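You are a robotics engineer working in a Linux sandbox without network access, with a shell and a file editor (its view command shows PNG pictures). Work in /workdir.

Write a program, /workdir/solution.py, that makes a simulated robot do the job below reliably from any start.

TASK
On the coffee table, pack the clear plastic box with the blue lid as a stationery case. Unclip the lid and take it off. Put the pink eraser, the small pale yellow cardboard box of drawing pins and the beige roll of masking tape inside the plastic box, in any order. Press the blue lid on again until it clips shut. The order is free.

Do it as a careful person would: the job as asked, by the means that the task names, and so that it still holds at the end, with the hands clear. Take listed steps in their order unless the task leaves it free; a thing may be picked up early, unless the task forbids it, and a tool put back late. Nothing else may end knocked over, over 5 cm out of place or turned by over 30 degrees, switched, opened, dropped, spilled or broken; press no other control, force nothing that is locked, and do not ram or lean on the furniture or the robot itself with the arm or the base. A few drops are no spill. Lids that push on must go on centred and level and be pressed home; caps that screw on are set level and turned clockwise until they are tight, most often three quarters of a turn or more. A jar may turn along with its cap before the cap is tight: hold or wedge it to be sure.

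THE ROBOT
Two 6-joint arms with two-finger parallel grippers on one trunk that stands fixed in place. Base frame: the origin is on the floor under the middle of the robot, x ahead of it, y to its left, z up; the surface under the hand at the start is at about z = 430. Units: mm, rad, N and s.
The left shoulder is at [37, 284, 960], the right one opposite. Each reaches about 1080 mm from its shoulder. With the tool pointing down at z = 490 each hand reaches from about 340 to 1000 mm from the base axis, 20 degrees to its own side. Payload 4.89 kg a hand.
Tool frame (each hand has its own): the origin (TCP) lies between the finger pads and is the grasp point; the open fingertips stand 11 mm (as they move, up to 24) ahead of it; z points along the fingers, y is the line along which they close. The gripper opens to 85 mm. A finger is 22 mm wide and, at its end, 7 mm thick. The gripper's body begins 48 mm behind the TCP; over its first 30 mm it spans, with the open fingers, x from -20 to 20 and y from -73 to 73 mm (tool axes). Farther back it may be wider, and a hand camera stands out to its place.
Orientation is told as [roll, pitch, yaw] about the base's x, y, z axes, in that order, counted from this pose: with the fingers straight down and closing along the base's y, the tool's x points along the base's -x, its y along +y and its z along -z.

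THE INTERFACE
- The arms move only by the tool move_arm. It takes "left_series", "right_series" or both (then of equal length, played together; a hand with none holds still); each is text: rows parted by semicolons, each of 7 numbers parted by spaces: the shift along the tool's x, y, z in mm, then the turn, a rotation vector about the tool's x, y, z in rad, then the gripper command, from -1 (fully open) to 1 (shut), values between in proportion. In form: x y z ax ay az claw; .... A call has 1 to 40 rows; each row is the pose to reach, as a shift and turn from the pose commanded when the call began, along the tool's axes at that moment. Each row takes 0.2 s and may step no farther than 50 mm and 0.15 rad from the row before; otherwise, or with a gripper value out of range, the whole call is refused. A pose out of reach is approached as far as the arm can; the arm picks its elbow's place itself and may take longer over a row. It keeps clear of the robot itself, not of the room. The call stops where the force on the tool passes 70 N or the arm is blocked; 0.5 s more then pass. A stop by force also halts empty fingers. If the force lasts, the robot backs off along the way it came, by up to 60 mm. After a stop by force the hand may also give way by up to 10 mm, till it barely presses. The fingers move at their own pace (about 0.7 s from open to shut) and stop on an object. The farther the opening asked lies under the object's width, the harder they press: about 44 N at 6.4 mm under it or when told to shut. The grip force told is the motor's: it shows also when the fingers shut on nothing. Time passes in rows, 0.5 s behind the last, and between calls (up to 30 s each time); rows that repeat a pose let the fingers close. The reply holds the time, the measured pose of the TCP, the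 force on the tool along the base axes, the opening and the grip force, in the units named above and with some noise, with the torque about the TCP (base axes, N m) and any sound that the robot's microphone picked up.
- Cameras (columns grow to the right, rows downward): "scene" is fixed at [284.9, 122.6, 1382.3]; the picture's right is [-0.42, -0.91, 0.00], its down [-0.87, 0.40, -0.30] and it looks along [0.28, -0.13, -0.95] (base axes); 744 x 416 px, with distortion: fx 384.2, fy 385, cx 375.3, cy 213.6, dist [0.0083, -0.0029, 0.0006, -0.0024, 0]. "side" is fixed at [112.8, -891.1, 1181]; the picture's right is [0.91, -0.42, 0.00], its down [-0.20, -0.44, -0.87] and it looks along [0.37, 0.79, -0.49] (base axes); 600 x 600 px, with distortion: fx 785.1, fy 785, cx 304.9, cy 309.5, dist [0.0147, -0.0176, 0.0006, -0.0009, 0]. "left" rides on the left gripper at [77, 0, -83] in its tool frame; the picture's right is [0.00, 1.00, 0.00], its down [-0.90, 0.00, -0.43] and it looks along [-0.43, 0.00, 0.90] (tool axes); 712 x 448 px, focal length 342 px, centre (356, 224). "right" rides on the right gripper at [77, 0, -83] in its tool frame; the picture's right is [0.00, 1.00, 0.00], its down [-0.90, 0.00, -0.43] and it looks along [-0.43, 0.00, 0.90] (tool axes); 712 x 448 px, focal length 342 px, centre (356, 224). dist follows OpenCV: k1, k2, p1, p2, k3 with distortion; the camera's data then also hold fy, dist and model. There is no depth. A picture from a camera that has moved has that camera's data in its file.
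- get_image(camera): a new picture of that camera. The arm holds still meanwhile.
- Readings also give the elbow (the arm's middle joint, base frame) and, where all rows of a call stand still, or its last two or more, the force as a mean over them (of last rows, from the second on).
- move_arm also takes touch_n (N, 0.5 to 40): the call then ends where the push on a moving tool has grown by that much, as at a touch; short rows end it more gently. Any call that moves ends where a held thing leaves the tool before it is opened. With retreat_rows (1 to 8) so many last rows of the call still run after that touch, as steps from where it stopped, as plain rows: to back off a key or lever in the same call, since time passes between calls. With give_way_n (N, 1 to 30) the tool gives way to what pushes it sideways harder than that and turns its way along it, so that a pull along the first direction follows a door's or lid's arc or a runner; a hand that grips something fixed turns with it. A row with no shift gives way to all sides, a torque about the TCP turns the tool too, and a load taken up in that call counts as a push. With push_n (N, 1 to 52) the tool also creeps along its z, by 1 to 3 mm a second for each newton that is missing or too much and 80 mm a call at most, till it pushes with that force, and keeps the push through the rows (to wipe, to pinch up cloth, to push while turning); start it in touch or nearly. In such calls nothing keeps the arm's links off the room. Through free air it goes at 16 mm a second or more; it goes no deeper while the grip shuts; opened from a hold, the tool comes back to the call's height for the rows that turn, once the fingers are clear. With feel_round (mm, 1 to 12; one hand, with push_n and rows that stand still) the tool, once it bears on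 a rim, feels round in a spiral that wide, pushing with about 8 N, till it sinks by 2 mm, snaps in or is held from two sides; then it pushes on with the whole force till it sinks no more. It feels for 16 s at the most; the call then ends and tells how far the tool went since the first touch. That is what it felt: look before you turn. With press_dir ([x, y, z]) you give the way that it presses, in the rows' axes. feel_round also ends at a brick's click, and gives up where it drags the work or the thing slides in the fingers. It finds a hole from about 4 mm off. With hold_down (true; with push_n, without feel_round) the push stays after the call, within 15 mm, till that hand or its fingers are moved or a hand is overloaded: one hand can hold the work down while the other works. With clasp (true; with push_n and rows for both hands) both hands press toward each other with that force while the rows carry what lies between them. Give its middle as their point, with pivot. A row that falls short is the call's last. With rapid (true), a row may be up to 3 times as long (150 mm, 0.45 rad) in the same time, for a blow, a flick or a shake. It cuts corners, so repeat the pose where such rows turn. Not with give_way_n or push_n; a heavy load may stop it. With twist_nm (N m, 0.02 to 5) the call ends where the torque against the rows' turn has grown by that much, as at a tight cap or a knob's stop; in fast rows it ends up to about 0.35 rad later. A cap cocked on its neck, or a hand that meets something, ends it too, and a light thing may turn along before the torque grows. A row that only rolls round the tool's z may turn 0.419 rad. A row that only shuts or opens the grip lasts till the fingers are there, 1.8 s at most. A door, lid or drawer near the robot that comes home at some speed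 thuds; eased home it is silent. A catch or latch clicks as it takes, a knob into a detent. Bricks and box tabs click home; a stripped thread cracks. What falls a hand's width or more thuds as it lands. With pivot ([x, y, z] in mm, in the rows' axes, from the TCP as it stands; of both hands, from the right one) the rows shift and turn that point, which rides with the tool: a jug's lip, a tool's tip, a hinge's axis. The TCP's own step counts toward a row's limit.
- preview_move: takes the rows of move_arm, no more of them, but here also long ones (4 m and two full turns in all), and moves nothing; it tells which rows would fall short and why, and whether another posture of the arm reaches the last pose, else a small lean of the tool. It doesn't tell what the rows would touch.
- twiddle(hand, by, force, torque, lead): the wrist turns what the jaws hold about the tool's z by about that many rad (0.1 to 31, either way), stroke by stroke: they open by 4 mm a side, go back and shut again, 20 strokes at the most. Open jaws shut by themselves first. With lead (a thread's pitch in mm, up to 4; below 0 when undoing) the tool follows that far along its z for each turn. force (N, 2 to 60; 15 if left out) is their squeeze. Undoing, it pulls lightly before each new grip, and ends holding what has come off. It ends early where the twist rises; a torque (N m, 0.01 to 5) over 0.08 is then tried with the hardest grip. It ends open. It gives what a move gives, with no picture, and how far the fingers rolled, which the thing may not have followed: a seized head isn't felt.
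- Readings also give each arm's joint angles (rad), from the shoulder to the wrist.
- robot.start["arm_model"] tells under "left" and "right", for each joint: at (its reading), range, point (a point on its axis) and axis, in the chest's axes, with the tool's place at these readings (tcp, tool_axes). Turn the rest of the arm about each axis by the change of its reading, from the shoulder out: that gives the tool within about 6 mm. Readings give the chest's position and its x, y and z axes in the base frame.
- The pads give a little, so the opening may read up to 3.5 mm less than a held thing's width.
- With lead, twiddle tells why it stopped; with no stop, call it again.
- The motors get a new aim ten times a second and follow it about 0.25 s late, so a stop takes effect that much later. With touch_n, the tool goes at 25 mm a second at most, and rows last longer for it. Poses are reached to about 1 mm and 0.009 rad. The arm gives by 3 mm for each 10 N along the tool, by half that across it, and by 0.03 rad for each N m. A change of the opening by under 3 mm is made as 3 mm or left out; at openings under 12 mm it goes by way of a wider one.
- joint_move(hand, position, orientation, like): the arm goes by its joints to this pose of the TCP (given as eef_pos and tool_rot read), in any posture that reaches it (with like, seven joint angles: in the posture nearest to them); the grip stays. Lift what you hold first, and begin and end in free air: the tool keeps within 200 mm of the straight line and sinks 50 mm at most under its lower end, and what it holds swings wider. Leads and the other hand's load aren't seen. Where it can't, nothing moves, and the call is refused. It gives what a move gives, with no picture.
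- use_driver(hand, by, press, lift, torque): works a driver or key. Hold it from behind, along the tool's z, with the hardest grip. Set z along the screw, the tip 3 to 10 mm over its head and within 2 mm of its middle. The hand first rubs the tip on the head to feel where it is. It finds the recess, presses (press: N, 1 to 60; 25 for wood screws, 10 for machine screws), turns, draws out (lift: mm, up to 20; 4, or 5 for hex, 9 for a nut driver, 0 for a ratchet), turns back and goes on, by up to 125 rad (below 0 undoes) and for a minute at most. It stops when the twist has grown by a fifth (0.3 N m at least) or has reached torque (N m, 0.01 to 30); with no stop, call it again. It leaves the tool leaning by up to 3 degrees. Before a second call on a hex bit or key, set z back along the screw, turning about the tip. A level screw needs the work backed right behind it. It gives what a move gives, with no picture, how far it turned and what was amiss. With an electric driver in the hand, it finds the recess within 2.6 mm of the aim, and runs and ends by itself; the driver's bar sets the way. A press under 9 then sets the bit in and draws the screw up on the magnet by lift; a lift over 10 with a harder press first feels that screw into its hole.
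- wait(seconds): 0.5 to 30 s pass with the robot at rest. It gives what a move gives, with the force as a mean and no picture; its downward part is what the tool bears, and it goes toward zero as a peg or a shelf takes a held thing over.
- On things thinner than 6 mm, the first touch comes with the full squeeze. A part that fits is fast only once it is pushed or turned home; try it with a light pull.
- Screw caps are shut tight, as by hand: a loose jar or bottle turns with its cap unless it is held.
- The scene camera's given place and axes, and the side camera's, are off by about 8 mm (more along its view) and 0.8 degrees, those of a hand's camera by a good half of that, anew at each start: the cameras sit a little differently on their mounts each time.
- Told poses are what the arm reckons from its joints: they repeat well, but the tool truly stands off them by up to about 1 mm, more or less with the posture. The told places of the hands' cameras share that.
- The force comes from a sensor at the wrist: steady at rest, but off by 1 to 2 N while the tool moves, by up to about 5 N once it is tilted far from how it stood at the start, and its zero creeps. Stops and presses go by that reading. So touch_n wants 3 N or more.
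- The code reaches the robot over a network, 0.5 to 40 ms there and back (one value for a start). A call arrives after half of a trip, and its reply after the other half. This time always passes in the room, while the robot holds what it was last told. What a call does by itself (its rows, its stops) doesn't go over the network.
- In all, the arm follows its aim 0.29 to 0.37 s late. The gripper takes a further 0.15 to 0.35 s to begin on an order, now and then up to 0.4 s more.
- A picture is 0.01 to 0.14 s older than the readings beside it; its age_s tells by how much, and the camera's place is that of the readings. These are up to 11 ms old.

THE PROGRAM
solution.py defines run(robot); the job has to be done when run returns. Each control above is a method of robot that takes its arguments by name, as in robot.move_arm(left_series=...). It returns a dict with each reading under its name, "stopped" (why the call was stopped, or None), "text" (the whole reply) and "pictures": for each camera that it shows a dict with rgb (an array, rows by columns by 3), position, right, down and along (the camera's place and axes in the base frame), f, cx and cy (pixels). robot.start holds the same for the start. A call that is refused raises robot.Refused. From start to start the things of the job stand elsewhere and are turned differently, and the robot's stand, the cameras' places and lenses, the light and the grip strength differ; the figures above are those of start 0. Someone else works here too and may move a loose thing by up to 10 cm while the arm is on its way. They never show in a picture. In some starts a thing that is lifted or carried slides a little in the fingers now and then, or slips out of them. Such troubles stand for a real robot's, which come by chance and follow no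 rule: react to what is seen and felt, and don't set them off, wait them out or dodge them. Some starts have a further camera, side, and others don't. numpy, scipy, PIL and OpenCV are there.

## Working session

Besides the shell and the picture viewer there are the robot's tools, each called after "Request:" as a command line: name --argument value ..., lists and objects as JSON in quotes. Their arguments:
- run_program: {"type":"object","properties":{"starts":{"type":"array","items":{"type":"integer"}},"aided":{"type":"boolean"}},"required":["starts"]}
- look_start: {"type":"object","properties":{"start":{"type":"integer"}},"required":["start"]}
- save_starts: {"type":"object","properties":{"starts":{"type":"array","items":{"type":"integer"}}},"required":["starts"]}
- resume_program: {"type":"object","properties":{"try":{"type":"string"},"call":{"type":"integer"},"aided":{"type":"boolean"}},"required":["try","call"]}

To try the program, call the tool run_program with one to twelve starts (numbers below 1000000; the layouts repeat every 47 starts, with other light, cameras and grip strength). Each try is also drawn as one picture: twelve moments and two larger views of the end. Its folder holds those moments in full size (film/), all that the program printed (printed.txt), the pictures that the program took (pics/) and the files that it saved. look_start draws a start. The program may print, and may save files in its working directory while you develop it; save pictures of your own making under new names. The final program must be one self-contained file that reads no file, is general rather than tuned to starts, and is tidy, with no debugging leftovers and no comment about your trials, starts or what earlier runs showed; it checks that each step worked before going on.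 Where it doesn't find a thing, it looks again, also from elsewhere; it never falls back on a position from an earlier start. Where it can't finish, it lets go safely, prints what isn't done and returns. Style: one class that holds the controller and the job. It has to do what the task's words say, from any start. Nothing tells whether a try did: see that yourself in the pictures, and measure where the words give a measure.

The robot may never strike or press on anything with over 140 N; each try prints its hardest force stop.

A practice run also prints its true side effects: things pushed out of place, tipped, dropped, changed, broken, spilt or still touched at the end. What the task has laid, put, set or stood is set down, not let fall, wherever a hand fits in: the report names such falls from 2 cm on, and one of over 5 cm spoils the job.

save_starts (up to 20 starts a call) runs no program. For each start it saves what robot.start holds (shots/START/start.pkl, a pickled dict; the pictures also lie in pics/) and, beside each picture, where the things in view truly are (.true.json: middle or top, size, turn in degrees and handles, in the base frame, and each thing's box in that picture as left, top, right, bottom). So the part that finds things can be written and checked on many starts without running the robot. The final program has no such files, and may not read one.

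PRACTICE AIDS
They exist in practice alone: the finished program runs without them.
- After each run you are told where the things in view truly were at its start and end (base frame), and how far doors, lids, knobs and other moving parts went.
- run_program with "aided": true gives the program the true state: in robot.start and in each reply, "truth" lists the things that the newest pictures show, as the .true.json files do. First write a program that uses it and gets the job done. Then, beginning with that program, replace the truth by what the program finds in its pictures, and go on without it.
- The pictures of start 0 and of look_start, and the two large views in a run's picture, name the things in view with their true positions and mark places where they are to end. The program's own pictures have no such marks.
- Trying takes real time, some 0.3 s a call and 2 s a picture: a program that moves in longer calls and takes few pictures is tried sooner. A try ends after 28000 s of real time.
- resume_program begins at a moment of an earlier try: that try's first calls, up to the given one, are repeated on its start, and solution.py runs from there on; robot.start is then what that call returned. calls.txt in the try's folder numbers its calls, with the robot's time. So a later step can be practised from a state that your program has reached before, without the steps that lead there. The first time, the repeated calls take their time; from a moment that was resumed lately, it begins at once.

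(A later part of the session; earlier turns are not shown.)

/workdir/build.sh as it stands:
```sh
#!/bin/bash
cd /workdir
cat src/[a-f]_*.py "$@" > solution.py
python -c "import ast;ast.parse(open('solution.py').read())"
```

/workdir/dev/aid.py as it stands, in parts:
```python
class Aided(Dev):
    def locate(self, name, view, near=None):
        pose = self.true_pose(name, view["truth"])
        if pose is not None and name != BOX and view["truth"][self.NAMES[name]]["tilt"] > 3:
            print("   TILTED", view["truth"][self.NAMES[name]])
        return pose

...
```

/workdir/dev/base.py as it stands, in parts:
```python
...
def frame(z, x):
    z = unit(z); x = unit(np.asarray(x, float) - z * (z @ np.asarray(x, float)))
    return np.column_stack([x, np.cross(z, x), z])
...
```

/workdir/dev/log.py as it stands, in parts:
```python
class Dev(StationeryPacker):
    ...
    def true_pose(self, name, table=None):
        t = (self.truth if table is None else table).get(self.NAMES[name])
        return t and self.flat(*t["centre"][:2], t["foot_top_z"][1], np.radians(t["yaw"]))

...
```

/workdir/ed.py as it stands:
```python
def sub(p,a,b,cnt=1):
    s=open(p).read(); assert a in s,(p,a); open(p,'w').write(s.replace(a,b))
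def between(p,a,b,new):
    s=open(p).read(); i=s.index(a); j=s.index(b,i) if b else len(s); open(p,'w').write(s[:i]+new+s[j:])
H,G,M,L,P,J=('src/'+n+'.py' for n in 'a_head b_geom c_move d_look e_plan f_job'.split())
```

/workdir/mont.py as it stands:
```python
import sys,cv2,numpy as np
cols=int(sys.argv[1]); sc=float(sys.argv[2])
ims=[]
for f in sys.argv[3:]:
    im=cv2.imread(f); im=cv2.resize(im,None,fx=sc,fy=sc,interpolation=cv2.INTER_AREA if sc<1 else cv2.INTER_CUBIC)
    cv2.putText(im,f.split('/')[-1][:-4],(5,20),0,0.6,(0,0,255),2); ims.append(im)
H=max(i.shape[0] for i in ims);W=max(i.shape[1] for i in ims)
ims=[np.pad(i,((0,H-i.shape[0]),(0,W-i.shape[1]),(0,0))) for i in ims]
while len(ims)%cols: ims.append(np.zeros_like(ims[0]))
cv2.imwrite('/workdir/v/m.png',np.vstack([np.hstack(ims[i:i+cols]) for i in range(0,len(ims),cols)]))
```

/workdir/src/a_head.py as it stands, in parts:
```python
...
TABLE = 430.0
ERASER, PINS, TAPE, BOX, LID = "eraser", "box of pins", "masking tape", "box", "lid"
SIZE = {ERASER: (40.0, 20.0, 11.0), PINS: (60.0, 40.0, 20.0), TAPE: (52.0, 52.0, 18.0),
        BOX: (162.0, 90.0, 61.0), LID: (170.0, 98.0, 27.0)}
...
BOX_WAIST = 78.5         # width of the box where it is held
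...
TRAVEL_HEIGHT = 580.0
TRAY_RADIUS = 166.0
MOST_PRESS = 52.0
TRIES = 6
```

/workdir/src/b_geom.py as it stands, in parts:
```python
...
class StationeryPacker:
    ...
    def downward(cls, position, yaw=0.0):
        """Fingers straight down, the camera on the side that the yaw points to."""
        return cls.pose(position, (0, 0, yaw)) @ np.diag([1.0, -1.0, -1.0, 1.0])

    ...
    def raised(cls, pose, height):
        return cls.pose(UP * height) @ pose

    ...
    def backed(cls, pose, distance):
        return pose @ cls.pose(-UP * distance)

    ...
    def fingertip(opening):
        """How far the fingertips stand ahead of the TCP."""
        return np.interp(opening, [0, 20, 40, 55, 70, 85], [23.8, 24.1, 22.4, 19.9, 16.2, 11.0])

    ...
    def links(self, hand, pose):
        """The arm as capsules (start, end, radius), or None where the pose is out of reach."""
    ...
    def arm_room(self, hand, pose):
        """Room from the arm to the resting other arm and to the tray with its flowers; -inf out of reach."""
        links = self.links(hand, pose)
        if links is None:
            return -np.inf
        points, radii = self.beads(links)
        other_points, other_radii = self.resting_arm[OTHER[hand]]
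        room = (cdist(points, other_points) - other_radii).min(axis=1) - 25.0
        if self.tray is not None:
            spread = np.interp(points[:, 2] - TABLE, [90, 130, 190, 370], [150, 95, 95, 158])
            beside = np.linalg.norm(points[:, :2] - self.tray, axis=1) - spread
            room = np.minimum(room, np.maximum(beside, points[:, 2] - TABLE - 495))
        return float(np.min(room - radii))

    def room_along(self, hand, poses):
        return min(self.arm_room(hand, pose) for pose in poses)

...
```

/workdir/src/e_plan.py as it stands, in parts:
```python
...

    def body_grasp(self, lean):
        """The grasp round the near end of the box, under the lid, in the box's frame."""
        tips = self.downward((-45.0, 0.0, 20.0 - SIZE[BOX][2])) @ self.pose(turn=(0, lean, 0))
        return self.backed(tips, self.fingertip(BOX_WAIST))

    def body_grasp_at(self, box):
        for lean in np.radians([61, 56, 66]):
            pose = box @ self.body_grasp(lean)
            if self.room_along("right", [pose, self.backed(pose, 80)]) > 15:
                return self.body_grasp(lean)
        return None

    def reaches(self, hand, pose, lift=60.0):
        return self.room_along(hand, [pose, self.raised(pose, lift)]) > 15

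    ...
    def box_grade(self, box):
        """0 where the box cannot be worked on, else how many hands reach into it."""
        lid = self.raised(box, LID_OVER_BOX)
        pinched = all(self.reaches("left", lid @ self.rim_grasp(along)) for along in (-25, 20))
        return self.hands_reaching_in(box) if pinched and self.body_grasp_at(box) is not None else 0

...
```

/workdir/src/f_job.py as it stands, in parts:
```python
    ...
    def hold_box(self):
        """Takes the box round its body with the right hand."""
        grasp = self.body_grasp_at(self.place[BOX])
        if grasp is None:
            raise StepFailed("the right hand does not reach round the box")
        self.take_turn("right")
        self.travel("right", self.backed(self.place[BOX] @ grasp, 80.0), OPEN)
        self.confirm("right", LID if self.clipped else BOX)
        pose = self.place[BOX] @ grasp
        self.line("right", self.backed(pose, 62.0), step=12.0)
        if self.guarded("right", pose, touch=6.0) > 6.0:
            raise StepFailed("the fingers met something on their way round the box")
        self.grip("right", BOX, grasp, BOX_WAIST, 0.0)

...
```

View /workdir/runs/021_start1/film.png

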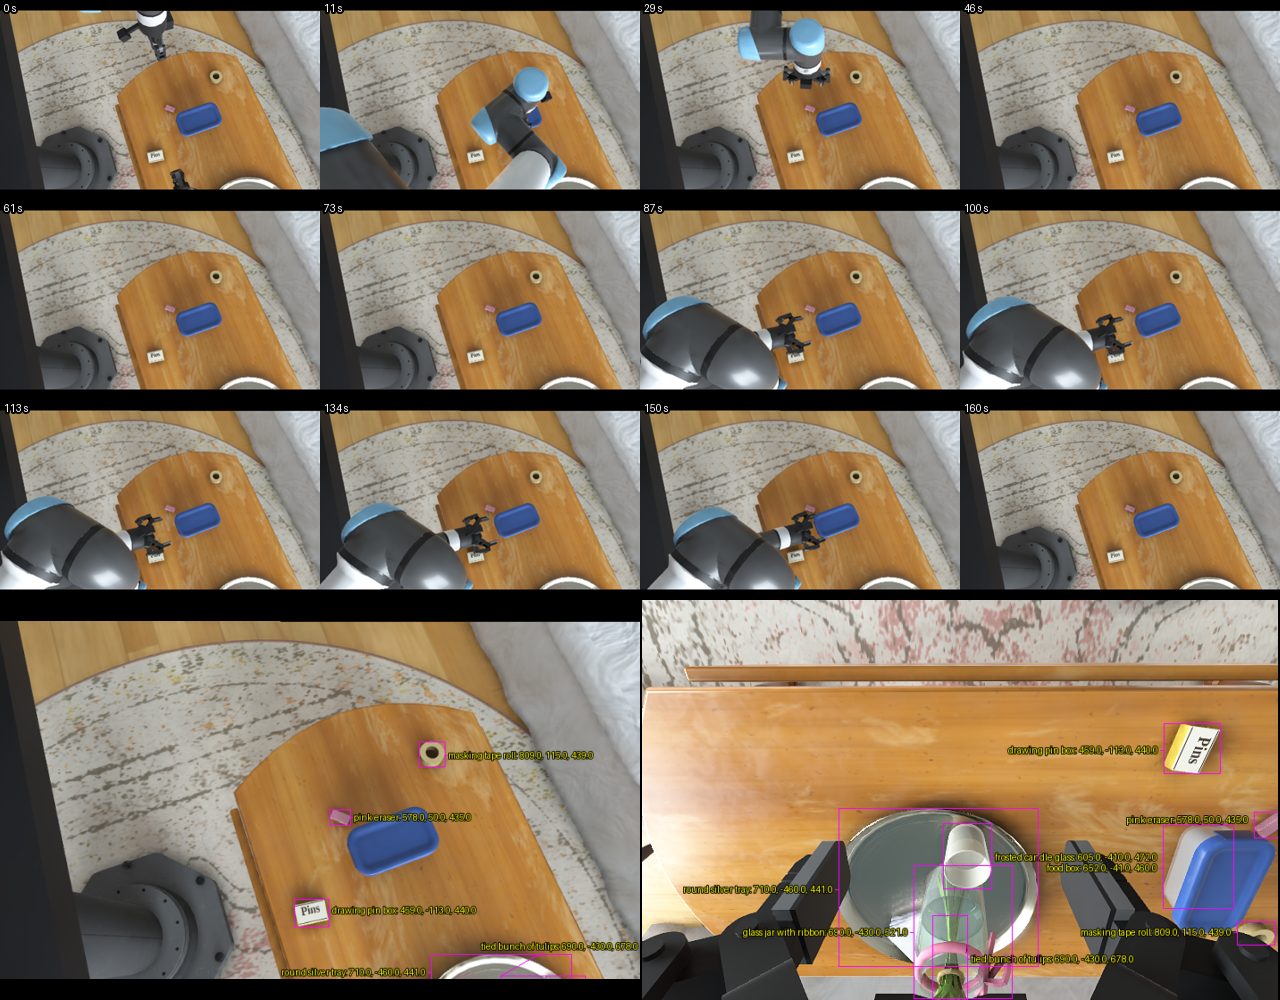

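```bash
cd /workdir && grep -n "" runs/021_start1/calls.txt | sed -n 34,50p; python mont.py 2 1.2 runs/021_start29/film/05_108s.png runs/021_start29/film/06_128s.png
```

```text
34:34 57.3 s get_image
35:35 61.2 s move_arm
36:36 62.7 s move_arm
37:37 62.7 s get_image
38:38 64.2 s move_arm
39:39 66.3 s move_arm
40:40 66.3 s get_image
41:41 69.1 s move_arm
42:42 69.1 s get_image
43:43 72.6 s move_arm
44:44 76.3 s move_arm
45:45 79.9 s move_arm
46:46 79.9 s get_image
47:47 81.0 s move_arm
48:48 84.7 s move_arm
49:49 86.6 s move_arm
50:50 89.9 s move_arm
```

View /workdir/v/m.png

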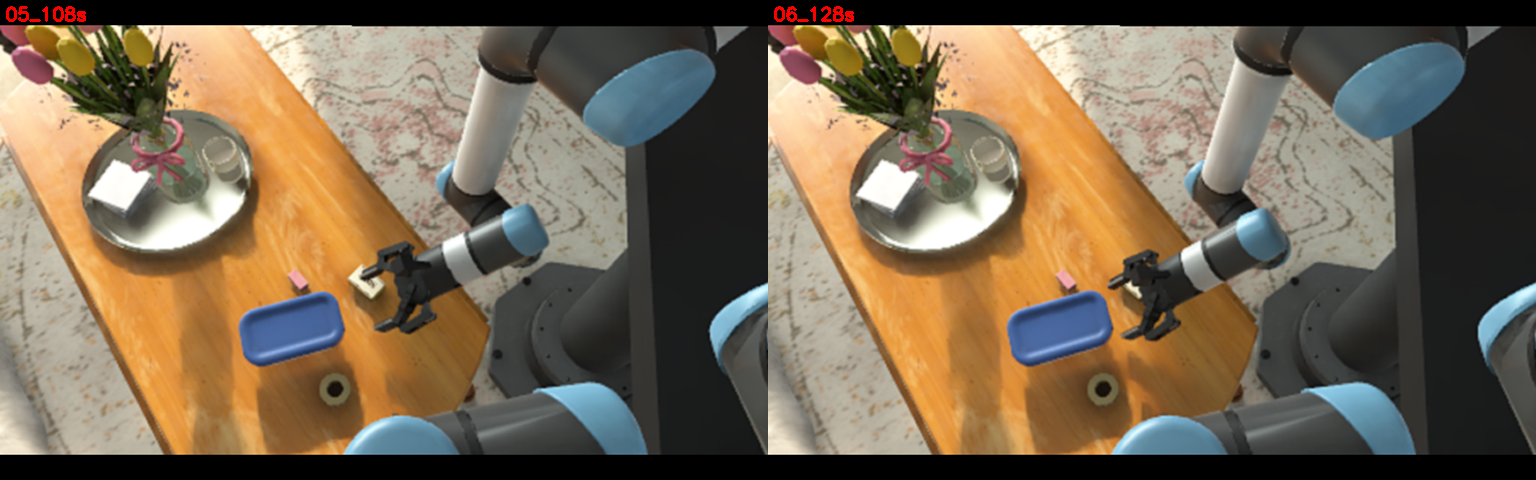

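```bash
cd /workdir && cat > moved.py <<'E'
import pickle,sys,glob,numpy as np
for f in sys.argv[1:]:
    V=pickle.load(open(f+'/views.pkl','rb')); last={}
    for i,v in enumerate(V):
        for n,t in v['truth'].items():
            if n not in('pink eraser','drawing pin box','masking tape roll','food box','lid'): continue
            c=np.array(t['centre'])
            if n in last:
                d=np.linalg.norm(c-last[n][0])
                if d>8 and c[2]<465 and last[n][0][2]<465 and not any(n.split()[-1][:3] in p or p[:4] in n for p in v['packed']):
                    print(f[5:],n,'t%.0f-%.0f'%(last[n][1],v['time']),'moved %.0f'%d,'yaw',t['yaw']-last[n][2],'hand dist %.0f'%np.linalg.norm(v['tool'][:3,3]-c) if 'tool' in v else '',v['stack'][2:5])
            last[n]=(c,v['time'],t['yaw'])
E
python moved.py runs/017* runs/018* runs/021*
```

```text
017_start3 masking tape roll t127-134 moved 55 yaw -37.0 hand dist 514 ['run', '<module>', '_run_code']
017_start7 pink eraser t161-162 moved 19 yaw 3.0 hand dist 70 ['confirm:eraser', 'close_in', 'pick']
017_start7 pink eraser t162-162 moved 23 yaw 1.0 hand dist 798 ['run', '<module>', '_run_code']
017_start7 pink eraser t162-162 moved 16 yaw 0.0 hand dist 88 ['run', '<module>', '_run_code']
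018_start0 pink eraser t163-174 moved 75 yaw -2.0 hand dist 153 ['confirm:eraser', 'close_in', 'pick']
018_start0 pink eraser t178-202 moved 241 yaw -69.0 hand dist 131 ['confirm:eraser', 'close_in', 'pick']
018_start0 lid t324-338 moved 18 yaw -1.0 hand dist 154 ['look_at', 'inspect:lid', 'shut_box']
018_start12 food box t71-85 moved 28 yaw 0.0 hand dist 182 ['look_at', 'inspect:lid', 'take_lid_off']
018_start12 drawing pin box t205-207 moved 32 yaw -2.0 hand dist 73 ['confirm:box of pins', 'close_in', 'pick']
018_start12 drawing pin box t207-210 moved 40 yaw 0.0 hand dist 137 ['confirm:box of pins', 'close_in', 'pick']
018_start3 lid t228-242 moved 8 yaw 2.0 hand dist 153 ['look_at', 'inspect:lid', 'shut_box']
018_start3 lid t244-258 moved 12 yaw -1.0 hand dist 153 ['look_at', 'inspect:lid', 'shut_box']
018_start7 lid t217-231 moved 19 yaw -1.0 hand dist 155 ['look_at', 'inspect:lid', 'shut_box']
018_start7 lid t250-264 moved 20 yaw 0.0 hand dist 156 ['look_at', 'inspect:lid', 'shut_box']
021_start29 food box t73-89 moved 15 yaw -20.0 hand dist 181 ['look_at', 'inspect:lid', 'take_lid_off']
021_start29 drawing pin box t228-230 moved 52 yaw 0.0 hand dist 84 ['confirm:box of pins', 'close_in', 'pick']
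021_start29 drawing pin box t230-233 moved 44 yaw 2.0 hand dist 138 ['confirm:box of pins', 'close_in', 'pick']
021_start34 masking tape roll t123-125 moved 22 yaw 0.0 hand dist 64 ['confirm:masking tape', 'close_in', 'pick']
021_start34 masking tape roll t125-128 moved 77 yaw -3.0 hand dist 147 ['confirm:masking tape', 'close_in', 'pick']
021_start5 masking tape roll t137-162 moved 95 yaw 0.0 hand dist 128 ['confirm:masking tape', 'close_in', 'pick']
021_start8 food box t85-101 moved 25 yaw 0.0 hand dist 181 ['look_at', 'inspect:lid', 'take_lid_off']
```

```bash
cd /workdir && python - <<'E'
from ed import *
between(P,'    def body_grasp(self, lean):','    def reaches','''    def body_grasp(self):
        """The slanting grasp round the near end of the box, under the lid, in the box's frame."""
        tips = self.downward((-53.0, 0.0, 16.5 - SIZE[BOX][2])) @ self.pose(turn=(0, np.radians(52), 0))
        return self.backed(tips, self.fingertip(BOX_WAIST))

    def can_hold(self, box):
        pose = box @ self.body_grasp()
        return self.room_along("right", [pose, self.backed(pose, 80.0)]) > 15

''')
sub(P,'if pinched and self.body_grasp_at(box) is not None else 0','if pinched and self.can_hold(box) else 0')
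sub(J,'''        grasp = self.body_grasp_at(self.place[BOX])
        if grasp is None:
''','''        grasp = self.body_grasp()
        if not self.can_hold(self.place[BOX]):
''')
sub(J,'''        grasp = self.body_grasp_at(self.place[BOX])
        if not self.clipped or grasp is not None and self.reaches("right", place @ grasp):
''','''        if not self.clipped or self.can_hold(self.place[BOX]) and self.can_hold(place):
''')
sub(G,'''        return float(np.min(room - radii))
''','''        return float(min(np.min(room - radii), links[0][1][2] - FOREARM_END - TABLE))
''')
sub(G,'"""Room from the arm to the resting other arm and to the tray with its flowers; -inf out of reach."""','"""Room from the arm to the table, the flowers and the resting other arm; -inf out of reach."""')
sub(H,'TRAY_RADIUS = 166.0\n','TRAY_RADIUS = 166.0\nFOREARM_END = 72.0       # how far the forearm stands out beyond the wrist\'s first axis\n')
sub('dev/aid.py','''        pose = self.true_pose(name, view["truth"])
''','''        pose = self.true_pose(name, view["truth"])
        if pose is None and name == LID and self.clipped and "food box" in view["truth"]:
            return self.raised(self.true_pose(BOX, view["truth"]), 7)
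''')
E
./build.sh dev/log.py dev/aid.py
```

```text
(no output)
```

Request:
run_program --starts '[36,9,1,76,30,33,37,41,50,2]' --aided true

```text
start 36: the program crashed; ended at 19 s after 12 calls; force stops 0; side effects: none; picture: runs/022_start36/film.png
truly, at the start (base frame, mm): food box middle [915.0, -120.0, 460.0], turned -135.0 degrees; pink eraser middle [890.0, -329.0, 435.0], turned 167.0 degrees; drawing pin box middle [830.0, -54.0, 440.0], turned -167.0 degrees; masking tape roll middle [733.0, 114.0, 439.0], turned -148.0 degrees
truly, at the end (base frame, mm): food box middle [915.0, -120.0, 460.0], turned -135.0 degrees; pink eraser middle [890.0, -329.0, 435.0], turned 167.0 degrees; drawing pin box middle [830.0, -54.0, 440.0], turned -167.0 degrees; masking tape roll middle [733.0, 114.0, 439.0], turned -148.0 degrees; lid middle [915.0, -120.0, 489.0], turned -135.0 degrees; frosted candle glass middle [1136.0, -422.0, 472.0], turned -135.0 degrees; glass jar with ribbon middle [1211.0, -376.0, 521.0], turned -160.0 degrees; tied bunch of tulips middle [1211.0, -376.0, 678.0], turned -135.0 degrees; hearth-side table leaf middle [699.0, -319.0, 298.0], turned to -0.0 degrees (shut 0.0, open 90.0); round silver tray middle [1246.0, -383.0, 441.0], turned -135.0 degrees
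truly, parts that move: hearth-side leaf support slides from 0 (shut) to 150 (open) mm: 0 at the start, 0 to 0 on the way, 0 at the end; hearth-side table leaf turns from 0 (shut) to 90 (open) degrees: -0 at the start, -0 to -0 on the way, -0 at the end
Traceback (most recent call last):
  File "solution.py", line 1024, in run
    job.run()
    ~~~~~~~^^
  File "solution.py", line 905, in run
    self.persist(*steps[0][1:])
    ~~~~~~~~~~~~^^^^^^^^^^^^^^^
  File "solution.py", line 723, in persist
    return step(*arguments)
  File "solution.py", line 458, in survey
    views += self.calibration_views(hand)
             ~~~~~~~~~~~~~~~~~~~~~~^^^^^^
  File "solution.py", line 438, in calibration_views
    chosen = max(itertools.combinations(poses, 3), key=lambda three: min(
ValueError: max() iterable argument is empty

start 9: the program ran to its end; ended at 81 s after 49 calls; force stops 0; side effects: none; picture: runs/022_start9/film.png
truly, at the start (base frame, mm): food box middle [904.0, 33.0, 460.0], turned -135.0 degrees; pink eraser middle [772.0, -187.0, 435.0], turned -65.0 degrees; drawing pin box middle [774.0, 35.0, 440.0], turned -135.0 degrees; masking tape roll middle [729.0, 153.0, 439.0], turned -103.0 degrees
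truly, at the end (base frame, mm): food box middle [904.0, 33.0, 460.0], turned -135.0 degrees; pink eraser middle [772.0, -187.0, 435.0], turned -65.0 degrees; drawing pin box middle [774.0, 35.0, 440.0], turned -135.0 degrees; masking tape roll middle [729.0, 153.0, 439.0], turned -103.0 degrees
truly, parts that move: hearth-side leaf support slides from 0 (shut) to 150 (open) mm: 0 at the start, 0 to 0 on the way, 0 at the end; hearth-side table leaf turns from 0 (shut) to 90 (open) degrees: -0 at the start, -0 to -0 on the way, -0 at the end
Trying again: the box stands where the hands cannot open it.
Trying again: the box stands where the hands cannot open it.
Trying again: the box stands where the hands cannot open it.
Trying again: the box stands where the hands cannot open it.
Trying again: the box stands where the hands cannot open it.
Trying again: the box stands where the hands cannot open it.
Giving up: the box stands where the hands cannot open it. Not done: take the lid off, pack the masking tape, pack the eraser, pack the box of pins, clip the lid on, put the box back.
t81 end box [904.  33.] y45 | lid (-0 -0) y-180 t0 z481-498 | mask (-39 209) y-148 t0 z430-448 | eras (-249 -62) y-110 t0 z430-441 | box  (-91 93) y-180 t0 z430-450

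start 1: the program crashed; ended at 130 s after 84 calls; force stops 0; side effects: food box/cap is still touched; picture: runs/022_start1/film.png
truly, at the start (base frame, mm): food box middle [662.0, -40.0, 460.0], turned -180.0 degrees; pink eraser middle [578.0, 50.0, 435.0], turned -42.0 degrees; drawing pin box middle [459.0, -113.0, 440.0], turned -7.0 degrees; masking tape roll middle [809.0, 115.0, 439.0], turned 156.0 degrees; tied bunch of tulips middle [690.0, -430.0, 678.0], turned 180.0 degrees; lid middle [662.0, -40.0, 489.0], turned -180.0 degrees; glass jar with ribbon middle [690.0, -430.0, 521.0], turned 155.0 degrees; frosted candle glass middle [605.0, -410.0, 472.0], turned -180.0 degrees
truly, at the end (base frame, mm): food box middle [662.0, -41.0, 460.0], turned -180.0 degrees; pink eraser middle [578.0, 50.0, 435.0], turned -42.0 degrees; food box top [662.0, -41.0, 434.0], turned -180.0 degrees; drawing pin box middle [459.0, -113.0, 440.0], turned -7.0 degrees; masking tape roll middle [809.0, 115.0, 439.0], turned 156.0 degrees; lid middle [662.0, -147.0, 525.0], turned 180.0 degrees; frosted candle glass middle [605.0, -410.0, 472.0], turned -180.0 degrees; glass jar with ribbon middle [690.0, -430.0, 521.0], turned 155.0 degrees; tied bunch of tulips middle [690.0, -430.0, 678.0], turned 180.0 degrees; round silver tray middle [710.0, -460.0, 441.0], turned 180.0 degrees; hearth-side table leaf middle [369.0, -320.0, 298.0], turned to -0.0 degrees (shut 0.0, open 90.0)
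truly, parts that move: hearth-side table leaf turns from 0 (shut) to 90 (open) degrees: -0 at the start, -0 to -0 on the way, -0 at the end
 13.0 mm and 0.0 rad)
   t120.6 right hand out of reach, approached as far as the arm can: row 1 (row 1: the arm would meet the other arm; short by 35.0 mm and 0.0 rad)
Trying again: the right arm was stopped on its way.
   t121.5 right hand out of reach, approached as far as the arm can: row 1 (row 1: the arm would meet the other arm; short by 13.0 mm and 0.0 rad)
   t122.4 right hand out of reach, approached as far as the arm can: row 1 (row 1: the arm would meet the other arm; short by 35.0 mm and 0.0 rad)
Trying again: the right arm was stopped on its way.
   t123.3 right hand out of reach, approached as far as the arm can: row 1 (row 1: the arm would meet the other arm; short by 13.0 mm and 0.0 rad)
   t124.2 right hand out of reach, approached as far as the arm can: row 1 (row 1: the arm would meet the other arm; short by 35.0 mm and 0.0 rad)
Trying again: the right arm was stopped on its way.
   t125.1 right hand out of reach, approached as far as the arm can: row 1 (row 1: the arm would meet the other arm; short by 13.0 mm and 0.0 rad)
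   t126.1 right hand out of reach, approached as far as the arm can: row 1 (row 1: the arm would meet the other arm; short by 35.0 mm and 0.0 rad)
Trying again: the right arm was stopped on its way.
   t127.0 right hand out of reach, approached as far as the arm can: row 1 (row 1: the arm would meet the other arm; short by 13.0 mm and 0.0 rad)
   t127.9 right hand out of reach, approached as far as the arm can: row 1 (row 1: the arm would meet the other arm; short by 35.0 mm and 0.0 rad)
Trying again: the right arm was stopped on its way.
   t128.8 right hand out of reach, approached as far as the arm can: row 1 (row 1: the arm would meet the other arm; short by 13.0 mm and 0.0 rad)
   t129.7 right hand out of reach, approached as far as the arm can: row 1 (row 1: the arm would meet the other arm; short by 35.0 mm and 0.0 rad)
Trying again: the right arm was stopped on its way.
Traceback (most recent call last):
  File "solution.py", line 1024, in run
    job.run()
    ~~~~~~~^^
  File "solution.py", line 909, in run
    self.persist(self.leave)
    ~~~~~~~~~~~~^^^^^^^^^^^^
  File "solution.py", line 727, in persist
    raise StepFailed(reason)
<run_path>.StepFailed: the right arm was stopped on its way

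start 76: the program ran to its end; ended at 302 s after 187 calls; force stops 0; side effects: none; picture: runs/022_start76/film.png
truly, at the start (base frame, mm): food box middle [620.0, 175.0, 460.0], turned -135.0 degrees; pink eraser middle [648.0, 83.0, 435.0], turned 142.0 degrees; drawing pin box middle [521.0, 70.0, 440.0], turned 148.0 degrees; masking tape roll middle [540.0, 268.0, 439.0], turned -138.0 degrees; tied bunch of tulips middle [916.0, -81.0, 678.0], turned -135.0 degrees; frosted candle glass middle [841.0, -127.0, 472.0], turned -135.0 degrees; glass jar with ribbon middle [916.0, -81.0, 521.0], turned -160.0 degrees; lid middle [620.0, 175.0, 489.0], turned -135.0 degrees; round silver tray middle [951.0, -88.0, 441.0], turned -135.0 degrees; hearth-side table leaf middle [629.0, -248.0, 298.0], turned to -0.0 degrees (shut 0.0, open 90.0)
truly, at the end (base frame, mm): food box middle [619.0, 159.0, 460.0], turned -135.0 degrees; pink eraser middle [656.0, 193.0, 439.0], turned 134.0 degrees; drawing pin box middle [630.0, 170.0, 444.0], turned 134.0 degrees; masking tape roll middle [588.0, 129.0, 443.0], turned -140.0 degrees; lid middle [619.0, 159.0, 489.0], turned -135.0 degrees
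truly, parts that move: hearth-side table leaf turns from 0 (shut) to 90 (open) degrees: -0 at the start, -0 to -0 on the way, -0 at the end; sofa-side table leaf turns from 0 (shut) to 90 (open) degrees: -0 at the start, -0 to -0 on the way, -0 at the end
   touch in pinch_lid left left 3.4 [590.1 205.4 516.4]
t81 grip left lid gap 11.8 33.9
t110 grip right box gap 77.3 33.3
   touch in pinch_lid left left 3.5 [585.1 216.2 516.5]
t123 grip left lid gap 11.8 33.9
   t126.0 heard: pop
   lid in hand: expected [793.6 111.2 533.9] true [794.0, 111.0, 525.0] [515.0, 534.0] 1
t162 grip left masking tape gap 52.2 19.1
   touch in put_in left left 1.4 [612.7 181.8 458.6]
t184 after masking tape box [623. 187.] y25 | lid (123 -140) y-180 t0 z440-457 | mask (-44 1) y176 t0 z434-452 | eras (-21 -105) y117 t0 z430-441 | box  (-142 -63) y123 t0 z430-450
t192 grip left eraser gap 19.2 10.5
   touch in put_in left left 1.2 [658.8 203.2 462.8]
t206 after eraser box [623. 187.] y25 | lid (123 -140) y-180 t0 z440-457 | mask (-44 1) y176 t0 z434-452 | eras (49 -1) y90 t0 z434-445 | box  (-142 -63) y123 t0 z430-450
t214 grip left box of pins gap 39.6 11.1
   touch in put_in left left 3.9 [636.3 193.7 467.3]
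t227 after box of pins box [620. 185.] y25 | lid (127 -140) y-180 t0 z440-457 | mask (-43 1) y176 t0 z434-452 | eras (51 -0) y90 t0 z434-445 | box  (16 0) y90 t0 z434-454
   touch in pinch_lid left left 3.7 [777.7 151.3 475.2]
t240 grip left lid gap 11.8 33.8
   lid in hand: expected [663.4 100.3 529.7] true [661.0, 100.0, 521.0] [512.0, 530.0] 0
t262 laid box [616. 179.] y25 | lid (-0 -1) y-180 t0 z482-499 | mask (-44 1) y175 t0 z434-452 | eras (50 -1) y89 t0 z434-445 | box  (15 -0) y90 t0 z434-454
   touch in press_lid left left 5.4 [615.8 177.1 519.1]
   t277.1 heard: snap
   touch in pinch_lid left left 3.4 [598.5 216.7 516.4]
t291 grip left lid gap 11.8 33.6
t302 end box [617. 178.] y25 | lid (0 0) y-180 t0 z481-498 | mask (-43 1) y175 t0 z434-452 | eras (50 -1) y89 t0 z434-445 | box  (16 0) y90 t0 z434-454

start 30: the program ran to its end; ended at 303 s after 183 calls; force stops 0; side effects: none; picture: runs/022_start30/film.png
truly, at the start (base frame, mm): food box middle [787.0, 80.0, 460.0], turned -135.0 degrees; pink eraser middle [919.0, -15.0, 435.0], turned 110.0 degrees; drawing pin box middle [384.0, 18.0, 440.0], turned -167.0 degrees; masking tape roll middle [779.0, 290.0, 439.0], turned -86.0 degrees; lid middle [787.0, 80.0, 489.0], turned -135.0 degrees; tied bunch of tulips middle [1083.0, -176.0, 678.0], turned -135.0 degrees; frosted candle glass middle [1008.0, -222.0, 472.0], turned -135.0 degrees; glass jar with ribbon middle [1083.0, -176.0, 521.0], turned -160.0 degrees
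truly, at the end (base frame, mm): food box middle [786.0, 70.0, 460.0], turned -135.0 degrees; pink eraser middle [820.0, 104.0, 439.0], turned 135.0 degrees; drawing pin box middle [797.0, 80.0, 444.0], turned 135.0 degrees; masking tape roll middle [755.0, 40.0, 443.0], turned -144.0 degrees
truly, parts that move: sofa-side table leaf turns from 0 (shut) to 90 (open) degrees: -0 at the start, -0 to -0 on the way, -0 at the end; hearth-side table leaf turns from 0 (shut) to 90 (open) degrees: -0 at the start, -0 to -0 on the way, -0 at the end
t81 grip right box gap 76.8 37.8
   touch in pinch_lid left left 3.3 [740.   92.4 516.3]
t95 grip left lid gap 12.0 37.2
   t98.1 heard: pop
   lid in hand: expected [645.9 164.9 533.9] true [646.0, 165.0, 526.0] [517.0, 534.0] 0
t134 grip left masking tape gap 52.0 16.9
   touch in put_in left left 1.0 [777.7  70.1 458.3]
t158 after masking tape box [786.  78.] y45 | lid (-38 160) y-180 t0 z440-457 | mask (-45 -1) y171 t0 z434-452 | eras (28 -160) y65 t0 z430-441 | box  (-327 242) y148 t0 z430-450
t170 grip right eraser gap 39.2 5.3
t192 grip right eraser gap 19.2 8.5
   touch in put_in right left 0.7 [813.1 104.7 461.7]
t207 after eraser box [784.  76.] y45 | lid (-35 160) y-180 t0 z440-457 | mask (-43 -1) y171 t0 z434-452 | eras (48 0) y90 t0 z434-445 | box  (-324 242) y148 t0 z430-450
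Trying again: the box of pins has moved.
Trying again: the box of pins has moved.
t228 grip left box of pins gap 39.6 7.4
   touch in put_in left left 4.7 [793.7  85.1 467.9]
t242 after box of pins box [784.  75.] y45 | lid (-35 161) y-180 t0 z440-457 | mask (-44 -0) y171 t0 z434-452 | eras (47 1) y90 t0 z434-445 | box  (14 -0) y90 t0 z434-454
   touch in pinch_lid left left 3.2 [615.  193.6 475. ]
t255 grip left lid gap 12.0 37.4
   lid in hand: expected [851.8   9.7 529.5] true [853.0, 11.0, 521.0] [512.0, 530.0] 0
t278 laid box [785.  71.] y45 | lid (-0 -0) y-180 t0 z482-499 | mask (-44 -0) y171 t0 z434-452 | eras (48 0) y90 t0 z434-445 | box  (14 -1) y90 t0 z434-454
   touch in press_lid left left 5.0 [785.8  71.5 518.7]
   t292.3 heard: snap
t303 end box [786.  70.] y45 | lid (-0 -0) y-180 t0 z481-498 | mask (-43 1) y171 t0 z434-452 | eras (48 0) y90 t0 z434-445 | box  (15 -1) y90 t0 z434-454

start 33: the program ran to its end; ended at 179 s after 100 calls; force stops 0; side effects: none; picture: runs/022_start33/film.png
truly, at the start (base frame, mm): food box middle [808.0, -13.0, 460.0], turned -135.0 degrees; pink eraser middle [888.0, -206.0, 435.0], turned -132.0 degrees; drawing pin box middle [639.0, 233.0, 440.0], turned -75.0 degrees; masking tape roll middle [539.0, 75.0, 439.0], turned -119.0 degrees; lid middle [808.0, -13.0, 489.0], turned -135.0 degrees; hearth-side table leaf middle [629.0, -248.0, 298.0], turned to -0.0 degrees (shut 0.0, open 90.0); tied bunch of tulips middle [1103.0, -269.0, 678.0], turned -135.0 degrees
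truly, at the end (base frame, mm): food box middle [805.0, -16.0, 460.0], turned -135.0 degrees; pink eraser middle [979.0, -175.0, 435.0], turned -131.0 degrees; food box top [805.0, -16.0, 434.0], turned -135.0 degrees; drawing pin box middle [639.0, 233.0, 440.0], turned -75.0 degrees; masking tape roll middle [774.0, -47.0, 443.0], turned -146.0 degrees
truly, parts that move: hearth-side table leaf turns from 0 (shut) to 90 (open) degrees: -0 at the start, -0 to -0 on the way, -0 at the end; sofa-side table leaf turns from 0 (shut) to 90 (open) degrees: -0 at the start, -0 to -0 on the way, -0 at the end
t86 grip right box gap 77.2 39.7
   touch in pinch_lid left left 3.4 [ 7.601e+02 -3.000e-01  5.164e+02]
t100 grip left lid gap 11.9 40.2
   t103.0 heard: pop
   lid in hand: expected [709.3 113.9 534.2] true [709.0, 114.0, 525.0] [516.0, 534.0] 0
t139 grip left masking tape gap 52.1 17.9
   touch in put_in left left 1.4 [798.1 -23.1 458.8]
t163 after masking tape box [805. -16.] y45 | lid (25 161) y-180 t0 z440-457 | mask (-44 -0) y169 t0 z434-452 | eras (-76 -193) y-177 t0 z430-441 | box  (59 293) y-120 t0 z430-450
Trying again: the eraser has moved.
Trying again: the eraser has moved.
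Trying again: no hand can take the eraser.
Trying again: no hand can take the eraser.
Trying again: no hand can take the eraser.
Trying again: no hand can take the eraser.
Giving up: no hand can take the eraser. Not done: pack the eraser, pack the box of pins, clip the lid on, put the box back.
t179 end box [805. -16.] y45 | lid (25 161) y-180 t0 z440-457 | mask (-44 -0) y169 t0 z434-452 | eras (11 -235) y-176 t0 z430-441 | box  (59 293) y-120 t0 z430-450

start 37: the program ran to its end; ended at 290 s after 174 calls; force stops 0; side effects: none; picture: runs/022_start37/film.png
truly, at the start (base frame, mm): food box middle [811.0, -87.0, 460.0], turned -135.0 degrees; pink eraser middle [815.0, -334.0, 435.0], turned -100.0 degrees; drawing pin box middle [810.0, -210.0, 440.0], turned 57.0 degrees; masking tape roll middle [795.0, 251.0, 439.0], turned -110.0 degrees; lid middle [811.0, -87.0, 489.0], turned -135.0 degrees; frosted candle glass middle [1032.0, -389.0, 472.0], turned -135.0 degrees; tied bunch of tulips middle [1107.0, -343.0, 678.0], turned -135.0 degrees; hearth-side table leaf middle [629.0, -319.0, 298.0], turned to -0.0 degrees (shut 0.0, open 90.0)
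truly, at the end (base frame, mm): food box middle [809.0, -93.0, 460.0], turned -136.0 degrees; pink eraser middle [845.0, -58.0, 439.0], turned -46.0 degrees; food box top [809.0, -93.0, 434.0], turned -136.0 degrees; drawing pin box middle [825.0, -78.0, 455.0], turned 135.0 degrees; masking tape roll middle [797.0, -102.0, 443.0], turned 8.0 degrees
truly, parts that move: hearth-side table leaf turns from 0 (shut) to 90 (open) degrees: -0 at the start, -0 to -0 on the way, -0 at the end; sofa-side table leaf turns from 0 (shut) to 90 (open) degrees: -0 at the start, -0 to -0 on the way, -0 at the end
t87 grip right box gap 77.2 43.7
   touch in pinch_lid left left 4.0 [763.  -73.7 517. ]
t101 grip left lid gap 12.0 43.5
   t103.8 heard: pop
   lid in hand: expected [697.6  27.5 534.3] true [697.0, 28.0, 525.0] [516.0, 534.0] 0
Trying again: the masking tape has moved.
t144 grip left masking tape gap 51.6 16.9
   touch in put_in left left 1.4 [798.8 -92.5 460.4]
   t160.9 left hand out of reach, approached as far as the arm can: row 4 (row 4: the arm is stretched; short by 4.0 mm and 0.017 rad)
   t162.4 left hand out of reach, approached as far as the arm can: row 4 (row 4: joint 3 at its end (1 is at the shoulder); short by 6.0 mm and 0.0 rad)
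   t163.9 left hand out of reach, approached as far as the arm can: row 4 (row 4: joint 3 at its end (1 is at the shoulder); short by 5.0 mm and 0.0 rad)
t168 after masking tape box [809. -87.] y43 | lid (-1 159) y-179 t0 z440-457 | mask (-12 0) y-35 t0 z434-452 | eras (-167 -182) y-144 t0 z430-441 | box  (-85 -89) y13 t0 z430-450
t185 grip right eraser gap 19.2 9.7
   touch in put_in right left 1.2 [837.3 -60.5 462.9]
t200 after eraser box [809. -87.] y43 | lid (-1 159) y-179 t0 z440-457 | mask (-12 0) y-35 t0 z434-452 | eras (49 0) y-90 t0 z434-445 | box  (-85 -89) y13 t0 z430-450
t209 grip right box of pins gap 39.6 10.8
   touch in put_in right left 18.9 [823.  -80.1 484.1]
t221 after box of pins box [809. -87.] y43 | lid (-1 159) y-179 t0 z440-457 | mask (-16 1) y-36 t0 z434-452 | eras (49 1) y-90 t0 z434-445 | box  (21 -1) y91 t46 z434-477
   touch in pinch_lid right left 3.3 [667.6  56.7 475.2]
t241 grip right lid gap 12.0 43.5
   lid in hand: expected [ 874.2 -155.7  530.3] true [875.0, -155.0, 521.0] [512.0, 531.0] 1
t264 laid box [808. -92.] y43 | lid (0 -1) y-180 t0 z482-499 | mask (-15 0) y-36 t0 z434-452 | eras (50 -1) y-90 t0 z434-445 | box  (21 -1) y91 t46 z434-477
   touch in press_lid right left 5.2 [808.4 -93.  519. ]
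   t279.7 heard: snap
t290 end box [809. -93.] y43 | lid (0 -0) y-180 t0 z481-498 | mask (-15 2) y-36 t0 z434-452 | eras (50 0) y-90 t0 z434-445 | box  (22 -0) y91 t45 z434-476

start 41: the program ran to its end; ended at 307 s after 178 calls; force stops 0; side effects: none; picture: runs/022_start41/film.png
truly, at the start (base frame, mm): food box middle [793.0, 15.0, 460.0], turned -135.0 degrees; pink eraser middle [926.0, -100.0, 435.0], turned 82.0 degrees; drawing pin box middle [386.0, -40.0, 440.0], turned -7.0 degrees; masking tape roll middle [515.0, 113.0, 439.0], turned -54.0 degrees; lid middle [793.0, 15.0, 489.0], turned -135.0 degrees
truly, at the end (base frame, mm): food box middle [788.0, 5.0, 460.0], turned -135.0 degrees; pink eraser middle [823.0, 40.0, 439.0], turned 134.0 degrees; drawing pin box middle [799.0, 15.0, 444.0], turned -45.0 degrees; masking tape roll middle [757.0, -26.0, 443.0], turned -83.0 degrees
truly, parts that move: sofa-side table leaf turns from 0 (shut) to 90 (open) degrees: -0 at the start, -0 to -0 on the way, -0 at the end; hearth-side table leaf turns from 0 (shut) to 90 (open) degrees: -0 at the start, -0 to -0 on the way, -0 at the end
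t86 grip right box gap 77.1 39.6
   touch in pinch_lid left left 3.8 [745.8  27.4 516.7]
t100 grip left lid gap 12.2 39.7
   t103.1 heard: pop
   lid in hand: expected [693.5 143.  534.2] true [693.0, 143.0, 525.0] [516.0, 535.0] 1
t139 grip left masking tape gap 51.7 18.7
   touch in put_in left left 1.5 [782.8   5.  458.9]
t163 after masking tape box [790.  12.] y45 | lid (25 161) y-180 t0 z440-457 | mask (-43 1) y-129 t0 z434-452 | eras (17 -175) y37 t0 z430-441 | box  (-322 249) y-52 t0 z430-450
t177 grip right eraser gap 38.8 4.5
   touch in set_down right left 2.0 [870.6 -62.1 458.8]
t199 grip right eraser gap 19.4 8.5
t213 after eraser box [790.  12.] y45 | lid (25 161) y-180 t0 z440-457 | mask (-43 1) y-129 t0 z434-452 | eras (49 1) y90 t0 z434-445 | box  (-322 249) y-52 t0 z430-450
t229 grip left box of pins gap 39.5 6.6
   touch in put_in left left 4.1 [800.3  22.2 467.5]
t243 after box of pins box [788.  10.] y45 | lid (28 161) y-180 t0 z440-457 | mask (-43 1) y-128 t0 z434-452 | eras (50 1) y90 t0 z434-445 | box  (16 0) y-90 t0 z434-454
   touch in pinch_lid left left 3.9 [663.5 172.5 475.8]
t257 grip left lid gap 12.2 40.2
   lid in hand: expected [856.9 -56.1 527.8] true [857.0, -56.0, 518.0] [509.0, 528.0] 1
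t280 laid box [788.   5.] y45 | lid (0 0) y-180 t0 z482-499 | mask (-44 1) y-129 t0 z434-452 | eras (50 1) y89 t0 z434-445 | box  (14 0) y-90 t0 z434-454
   touch in press_lid left left 5.5 [788.5   5.3 519.3]
   t296.6 heard: snap
t308 end box [788.   5.] y45 | lid (0 0) y-180 t0 z481-498 | mask (-44 -0) y-128 t0 z434-452 | eras (49 0) y89 t0 z434-445 | box  (15 -1) y-90 t0 z434-454

start 50: the program ran to its end; ended at 274 s after 163 calls; force stops 0; side effects: none; picture: runs/022_start50/film.png
truly, at the start (base frame, mm): food box middle [806.0, -82.0, 460.0], turned -135.0 degrees; pink eraser middle [646.0, -153.0, 435.0], turned 128.0 degrees; drawing pin box middle [707.0, -249.0, 440.0], turned 97.0 degrees; masking tape roll middle [681.0, 173.0, 439.0], turned -45.0 degrees; tied bunch of tulips middle [1102.0, -338.0, 678.0], turned -135.0 degrees; lid middle [806.0, -82.0, 489.0], turned -135.0 degrees; hearth-side leaf support middle [769.0, -249.0, 395.0], slid to 0.0 (shut 0.0, open 150.0)
truly, at the end (base frame, mm): food box middle [805.0, -93.0, 460.0], turned -135.0 degrees; pink eraser middle [840.0, -58.0, 439.0], turned 135.0 degrees; food box top [805.0, -93.0, 434.0], turned -135.0 degrees; drawing pin box middle [816.0, -82.0, 444.0], turned 135.0 degrees; masking tape roll middle [774.0, -123.0, 443.0], turned -135.0 degrees
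truly, parts that move: hearth-side leaf support slides from 0 (shut) to 150 (open) mm: 0 at the start, 0 to 0 on the way, 0 at the end; hearth-side table leaf turns from 0 (shut) to 90 (open) degrees: -0 at the start, -0 to -0 on the way, -0 at the end; sofa-side table leaf turns from 0 (shut) to 90 (open) degrees: -0 at the start, -0 to -0 on the way, -0 at the end
t86 grip right box gap 77.3 44.5
   touch in pinch_lid left left 3.7 [758.6 -69.5 516.7]
t100 grip left lid gap 11.8 44.5
   t103.2 heard: pop
   lid in hand: expected [708.3  17.2 533.8] true [708.0, 17.0, 525.0] [516.0, 534.0] 0
t144 grip right masking tape gap 52.2 16.2
   touch in put_in right left 1.5 [795.6 -92.4 458.7]
t168 after masking tape box [804. -85.] y45 | lid (4 140) y-180 t0 z440-457 | mask (-44 -0) y-180 t0 z434-452 | eras (-160 64) y83 t0 z430-441 | box  (-185 -47) y52 t0 z430-450
t177 grip right eraser gap 19.2 10.0
t190 after eraser box [804. -85.] y45 | lid (4 140) y-180 t0 z440-457 | mask (-44 -0) y-180 t0 z434-452 | eras (49 -1) y90 t0 z434-445 | box  (-185 -47) y52 t0 z430-450
t199 grip right box of pins gap 39.6 8.5
   touch in put_in right left 3.1 [814.7 -74.3 466.4]
t212 after box of pins box [803. -86.] y45 | lid (6 140) y-180 t0 z440-457 | mask (-44 -0) y-180 t0 z434-452 | eras (49 -1) y90 t0 z434-445 | box  (15 -1) y90 t0 z434-454
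   touch in pinch_lid right left 2.7 [676.6  46.9 474.4]
t226 grip right lid gap 11.8 44.3
   lid in hand: expected [ 871.  -152.8  530.2] true [872.0, -153.0, 522.0] [513.0, 531.0] 0
t249 laid box [804. -92.] y45 | lid (-1 -1) y-180 t0 z482-499 | mask (-44 -0) y-180 t0 z434-452 | eras (49 -1) y90 t0 z434-445 | box  (15 -1) y90 t0 z434-454
   touch in press_lid right left 4.4 [803.9 -93.7 518.1]
   t264.0 heard: snap
t274 end box [805. -93.] y45 | lid (-0 0) y-180 t0 z481-498 | mask (-43 1) y-180 t0 z434-452 | eras (49 0) y90 t0 z434-445 | box  (16 -0) y90 t0 z434-454

start 2: the program ran to its end; ended at 269 s after 163 calls; force stops 0; side effects: none; picture: runs/022_start2/film.png
truly, at the start (base frame, mm): food box middle [622.0, -85.0, 460.0], turned -135.0 degrees; pink eraser middle [723.0, -165.0, 435.0], turned 127.0 degrees; drawing pin box middle [458.0, -90.0, 440.0], turned -7.0 degrees; masking tape roll middle [569.0, 257.0, 439.0], turned -30.0 degrees; tied bunch of tulips middle [918.0, -341.0, 678.0], turned -135.0 degrees; frosted candle glass middle [844.0, -387.0, 472.0], turned -135.0 degrees; glass jar with ribbon middle [918.0, -341.0, 521.0], turned -160.0 degrees; lid middle [622.0, -85.0, 489.0], turned -135.0 degrees; round silver tray middle [953.0, -348.0, 441.0], turned -135.0 degrees
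truly, at the end (base frame, mm): food box middle [619.0, -94.0, 460.0], turned -135.0 degrees; pink eraser middle [653.0, -60.0, 439.0], turned 134.0 degrees; drawing pin box middle [630.0, -83.0, 444.0], turned -45.0 degrees; masking tape roll middle [589.0, -124.0, 443.0], turned -117.0 degrees
truly, parts that move: hearth-side table leaf turns from 0 (shut) to 90 (open) degrees: -0 at the start, -0 to -0 on the way, -0 at the end; sofa-side table leaf turns from 0 (shut) to 90 (open) degrees: -0 at the start, -0 to -0 on the way, -0 at the end
t81 grip right box gap 76.9 37.7
   touch in pinch_lid left left 4.2 [574.5 -72.  517.1]
t95 grip left lid gap 12.0 38.0
   t98.0 heard: pop
   lid in hand: expected [552.6  71.5 534.3] true [553.0, 72.0, 525.0] [517.0, 534.0] 0
t138 grip right masking tape gap 51.9 18.2
   touch in put_in right left 2.4 [614.9 -93.5 458.9]
t162 after masking tape box [620. -87.] y45 | lid (66 161) y-180 t0 z440-457 | mask (-44 0) y-162 t0 z434-452 | eras (18 -128) y82 t0 z430-441 | box  (-117 112) y-52 t0 z430-450
t170 grip right eraser gap 19.2 11.1
   touch in put_in right left 1.3 [646.6 -60.2 462.7]
t183 after eraser box [620. -87.] y45 | lid (66 161) y-180 t0 z440-457 | mask (-44 0) y-162 t0 z434-452 | eras (47 1) y90 t0 z434-445 | box  (-117 112) y-52 t0 z430-450
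t192 grip right box of pins gap 39.6 9.4
   touch in put_in right left 4.3 [630.8 -76.7 467.7]
t204 after box of pins box [619. -88.] y45 | lid (67 161) y-180 t0 z440-457 | mask (-44 0) y-162 t0 z434-452 | eras (47 1) y90 t0 z434-445 | box  (15 -1) y-89 t0 z434-454
   touch in pinch_lid left left 3.7 [523.1 102.7 475.6]
t223 grip left lid gap 12.0 38.4
   lid in hand: expected [ 687.3 -154.   529.1] true [687.0, -154.0, 519.0] [510.0, 528.0] 0
t246 laid box [619. -93.] y45 | lid (-0 0) y-180 t0 z482-499 | mask (-44 0) y-162 t0 z434-452 | eras (47 -1) y89 t0 z434-445 | box  (15 -1) y-90 t0 z434-454
   touch in press_lid left left 6.0 [619.3 -92.9 519.8]
   t258.3 heard: snap
t269 end box [619. -94.] y45 | lid (0 0) y-180 t0 z481-498 | mask (-42 0) y-162 t0 z434-452 | eras (48 0) y89 t0 z434-445 | box  (16 0) y-90 t0 z434-454
```

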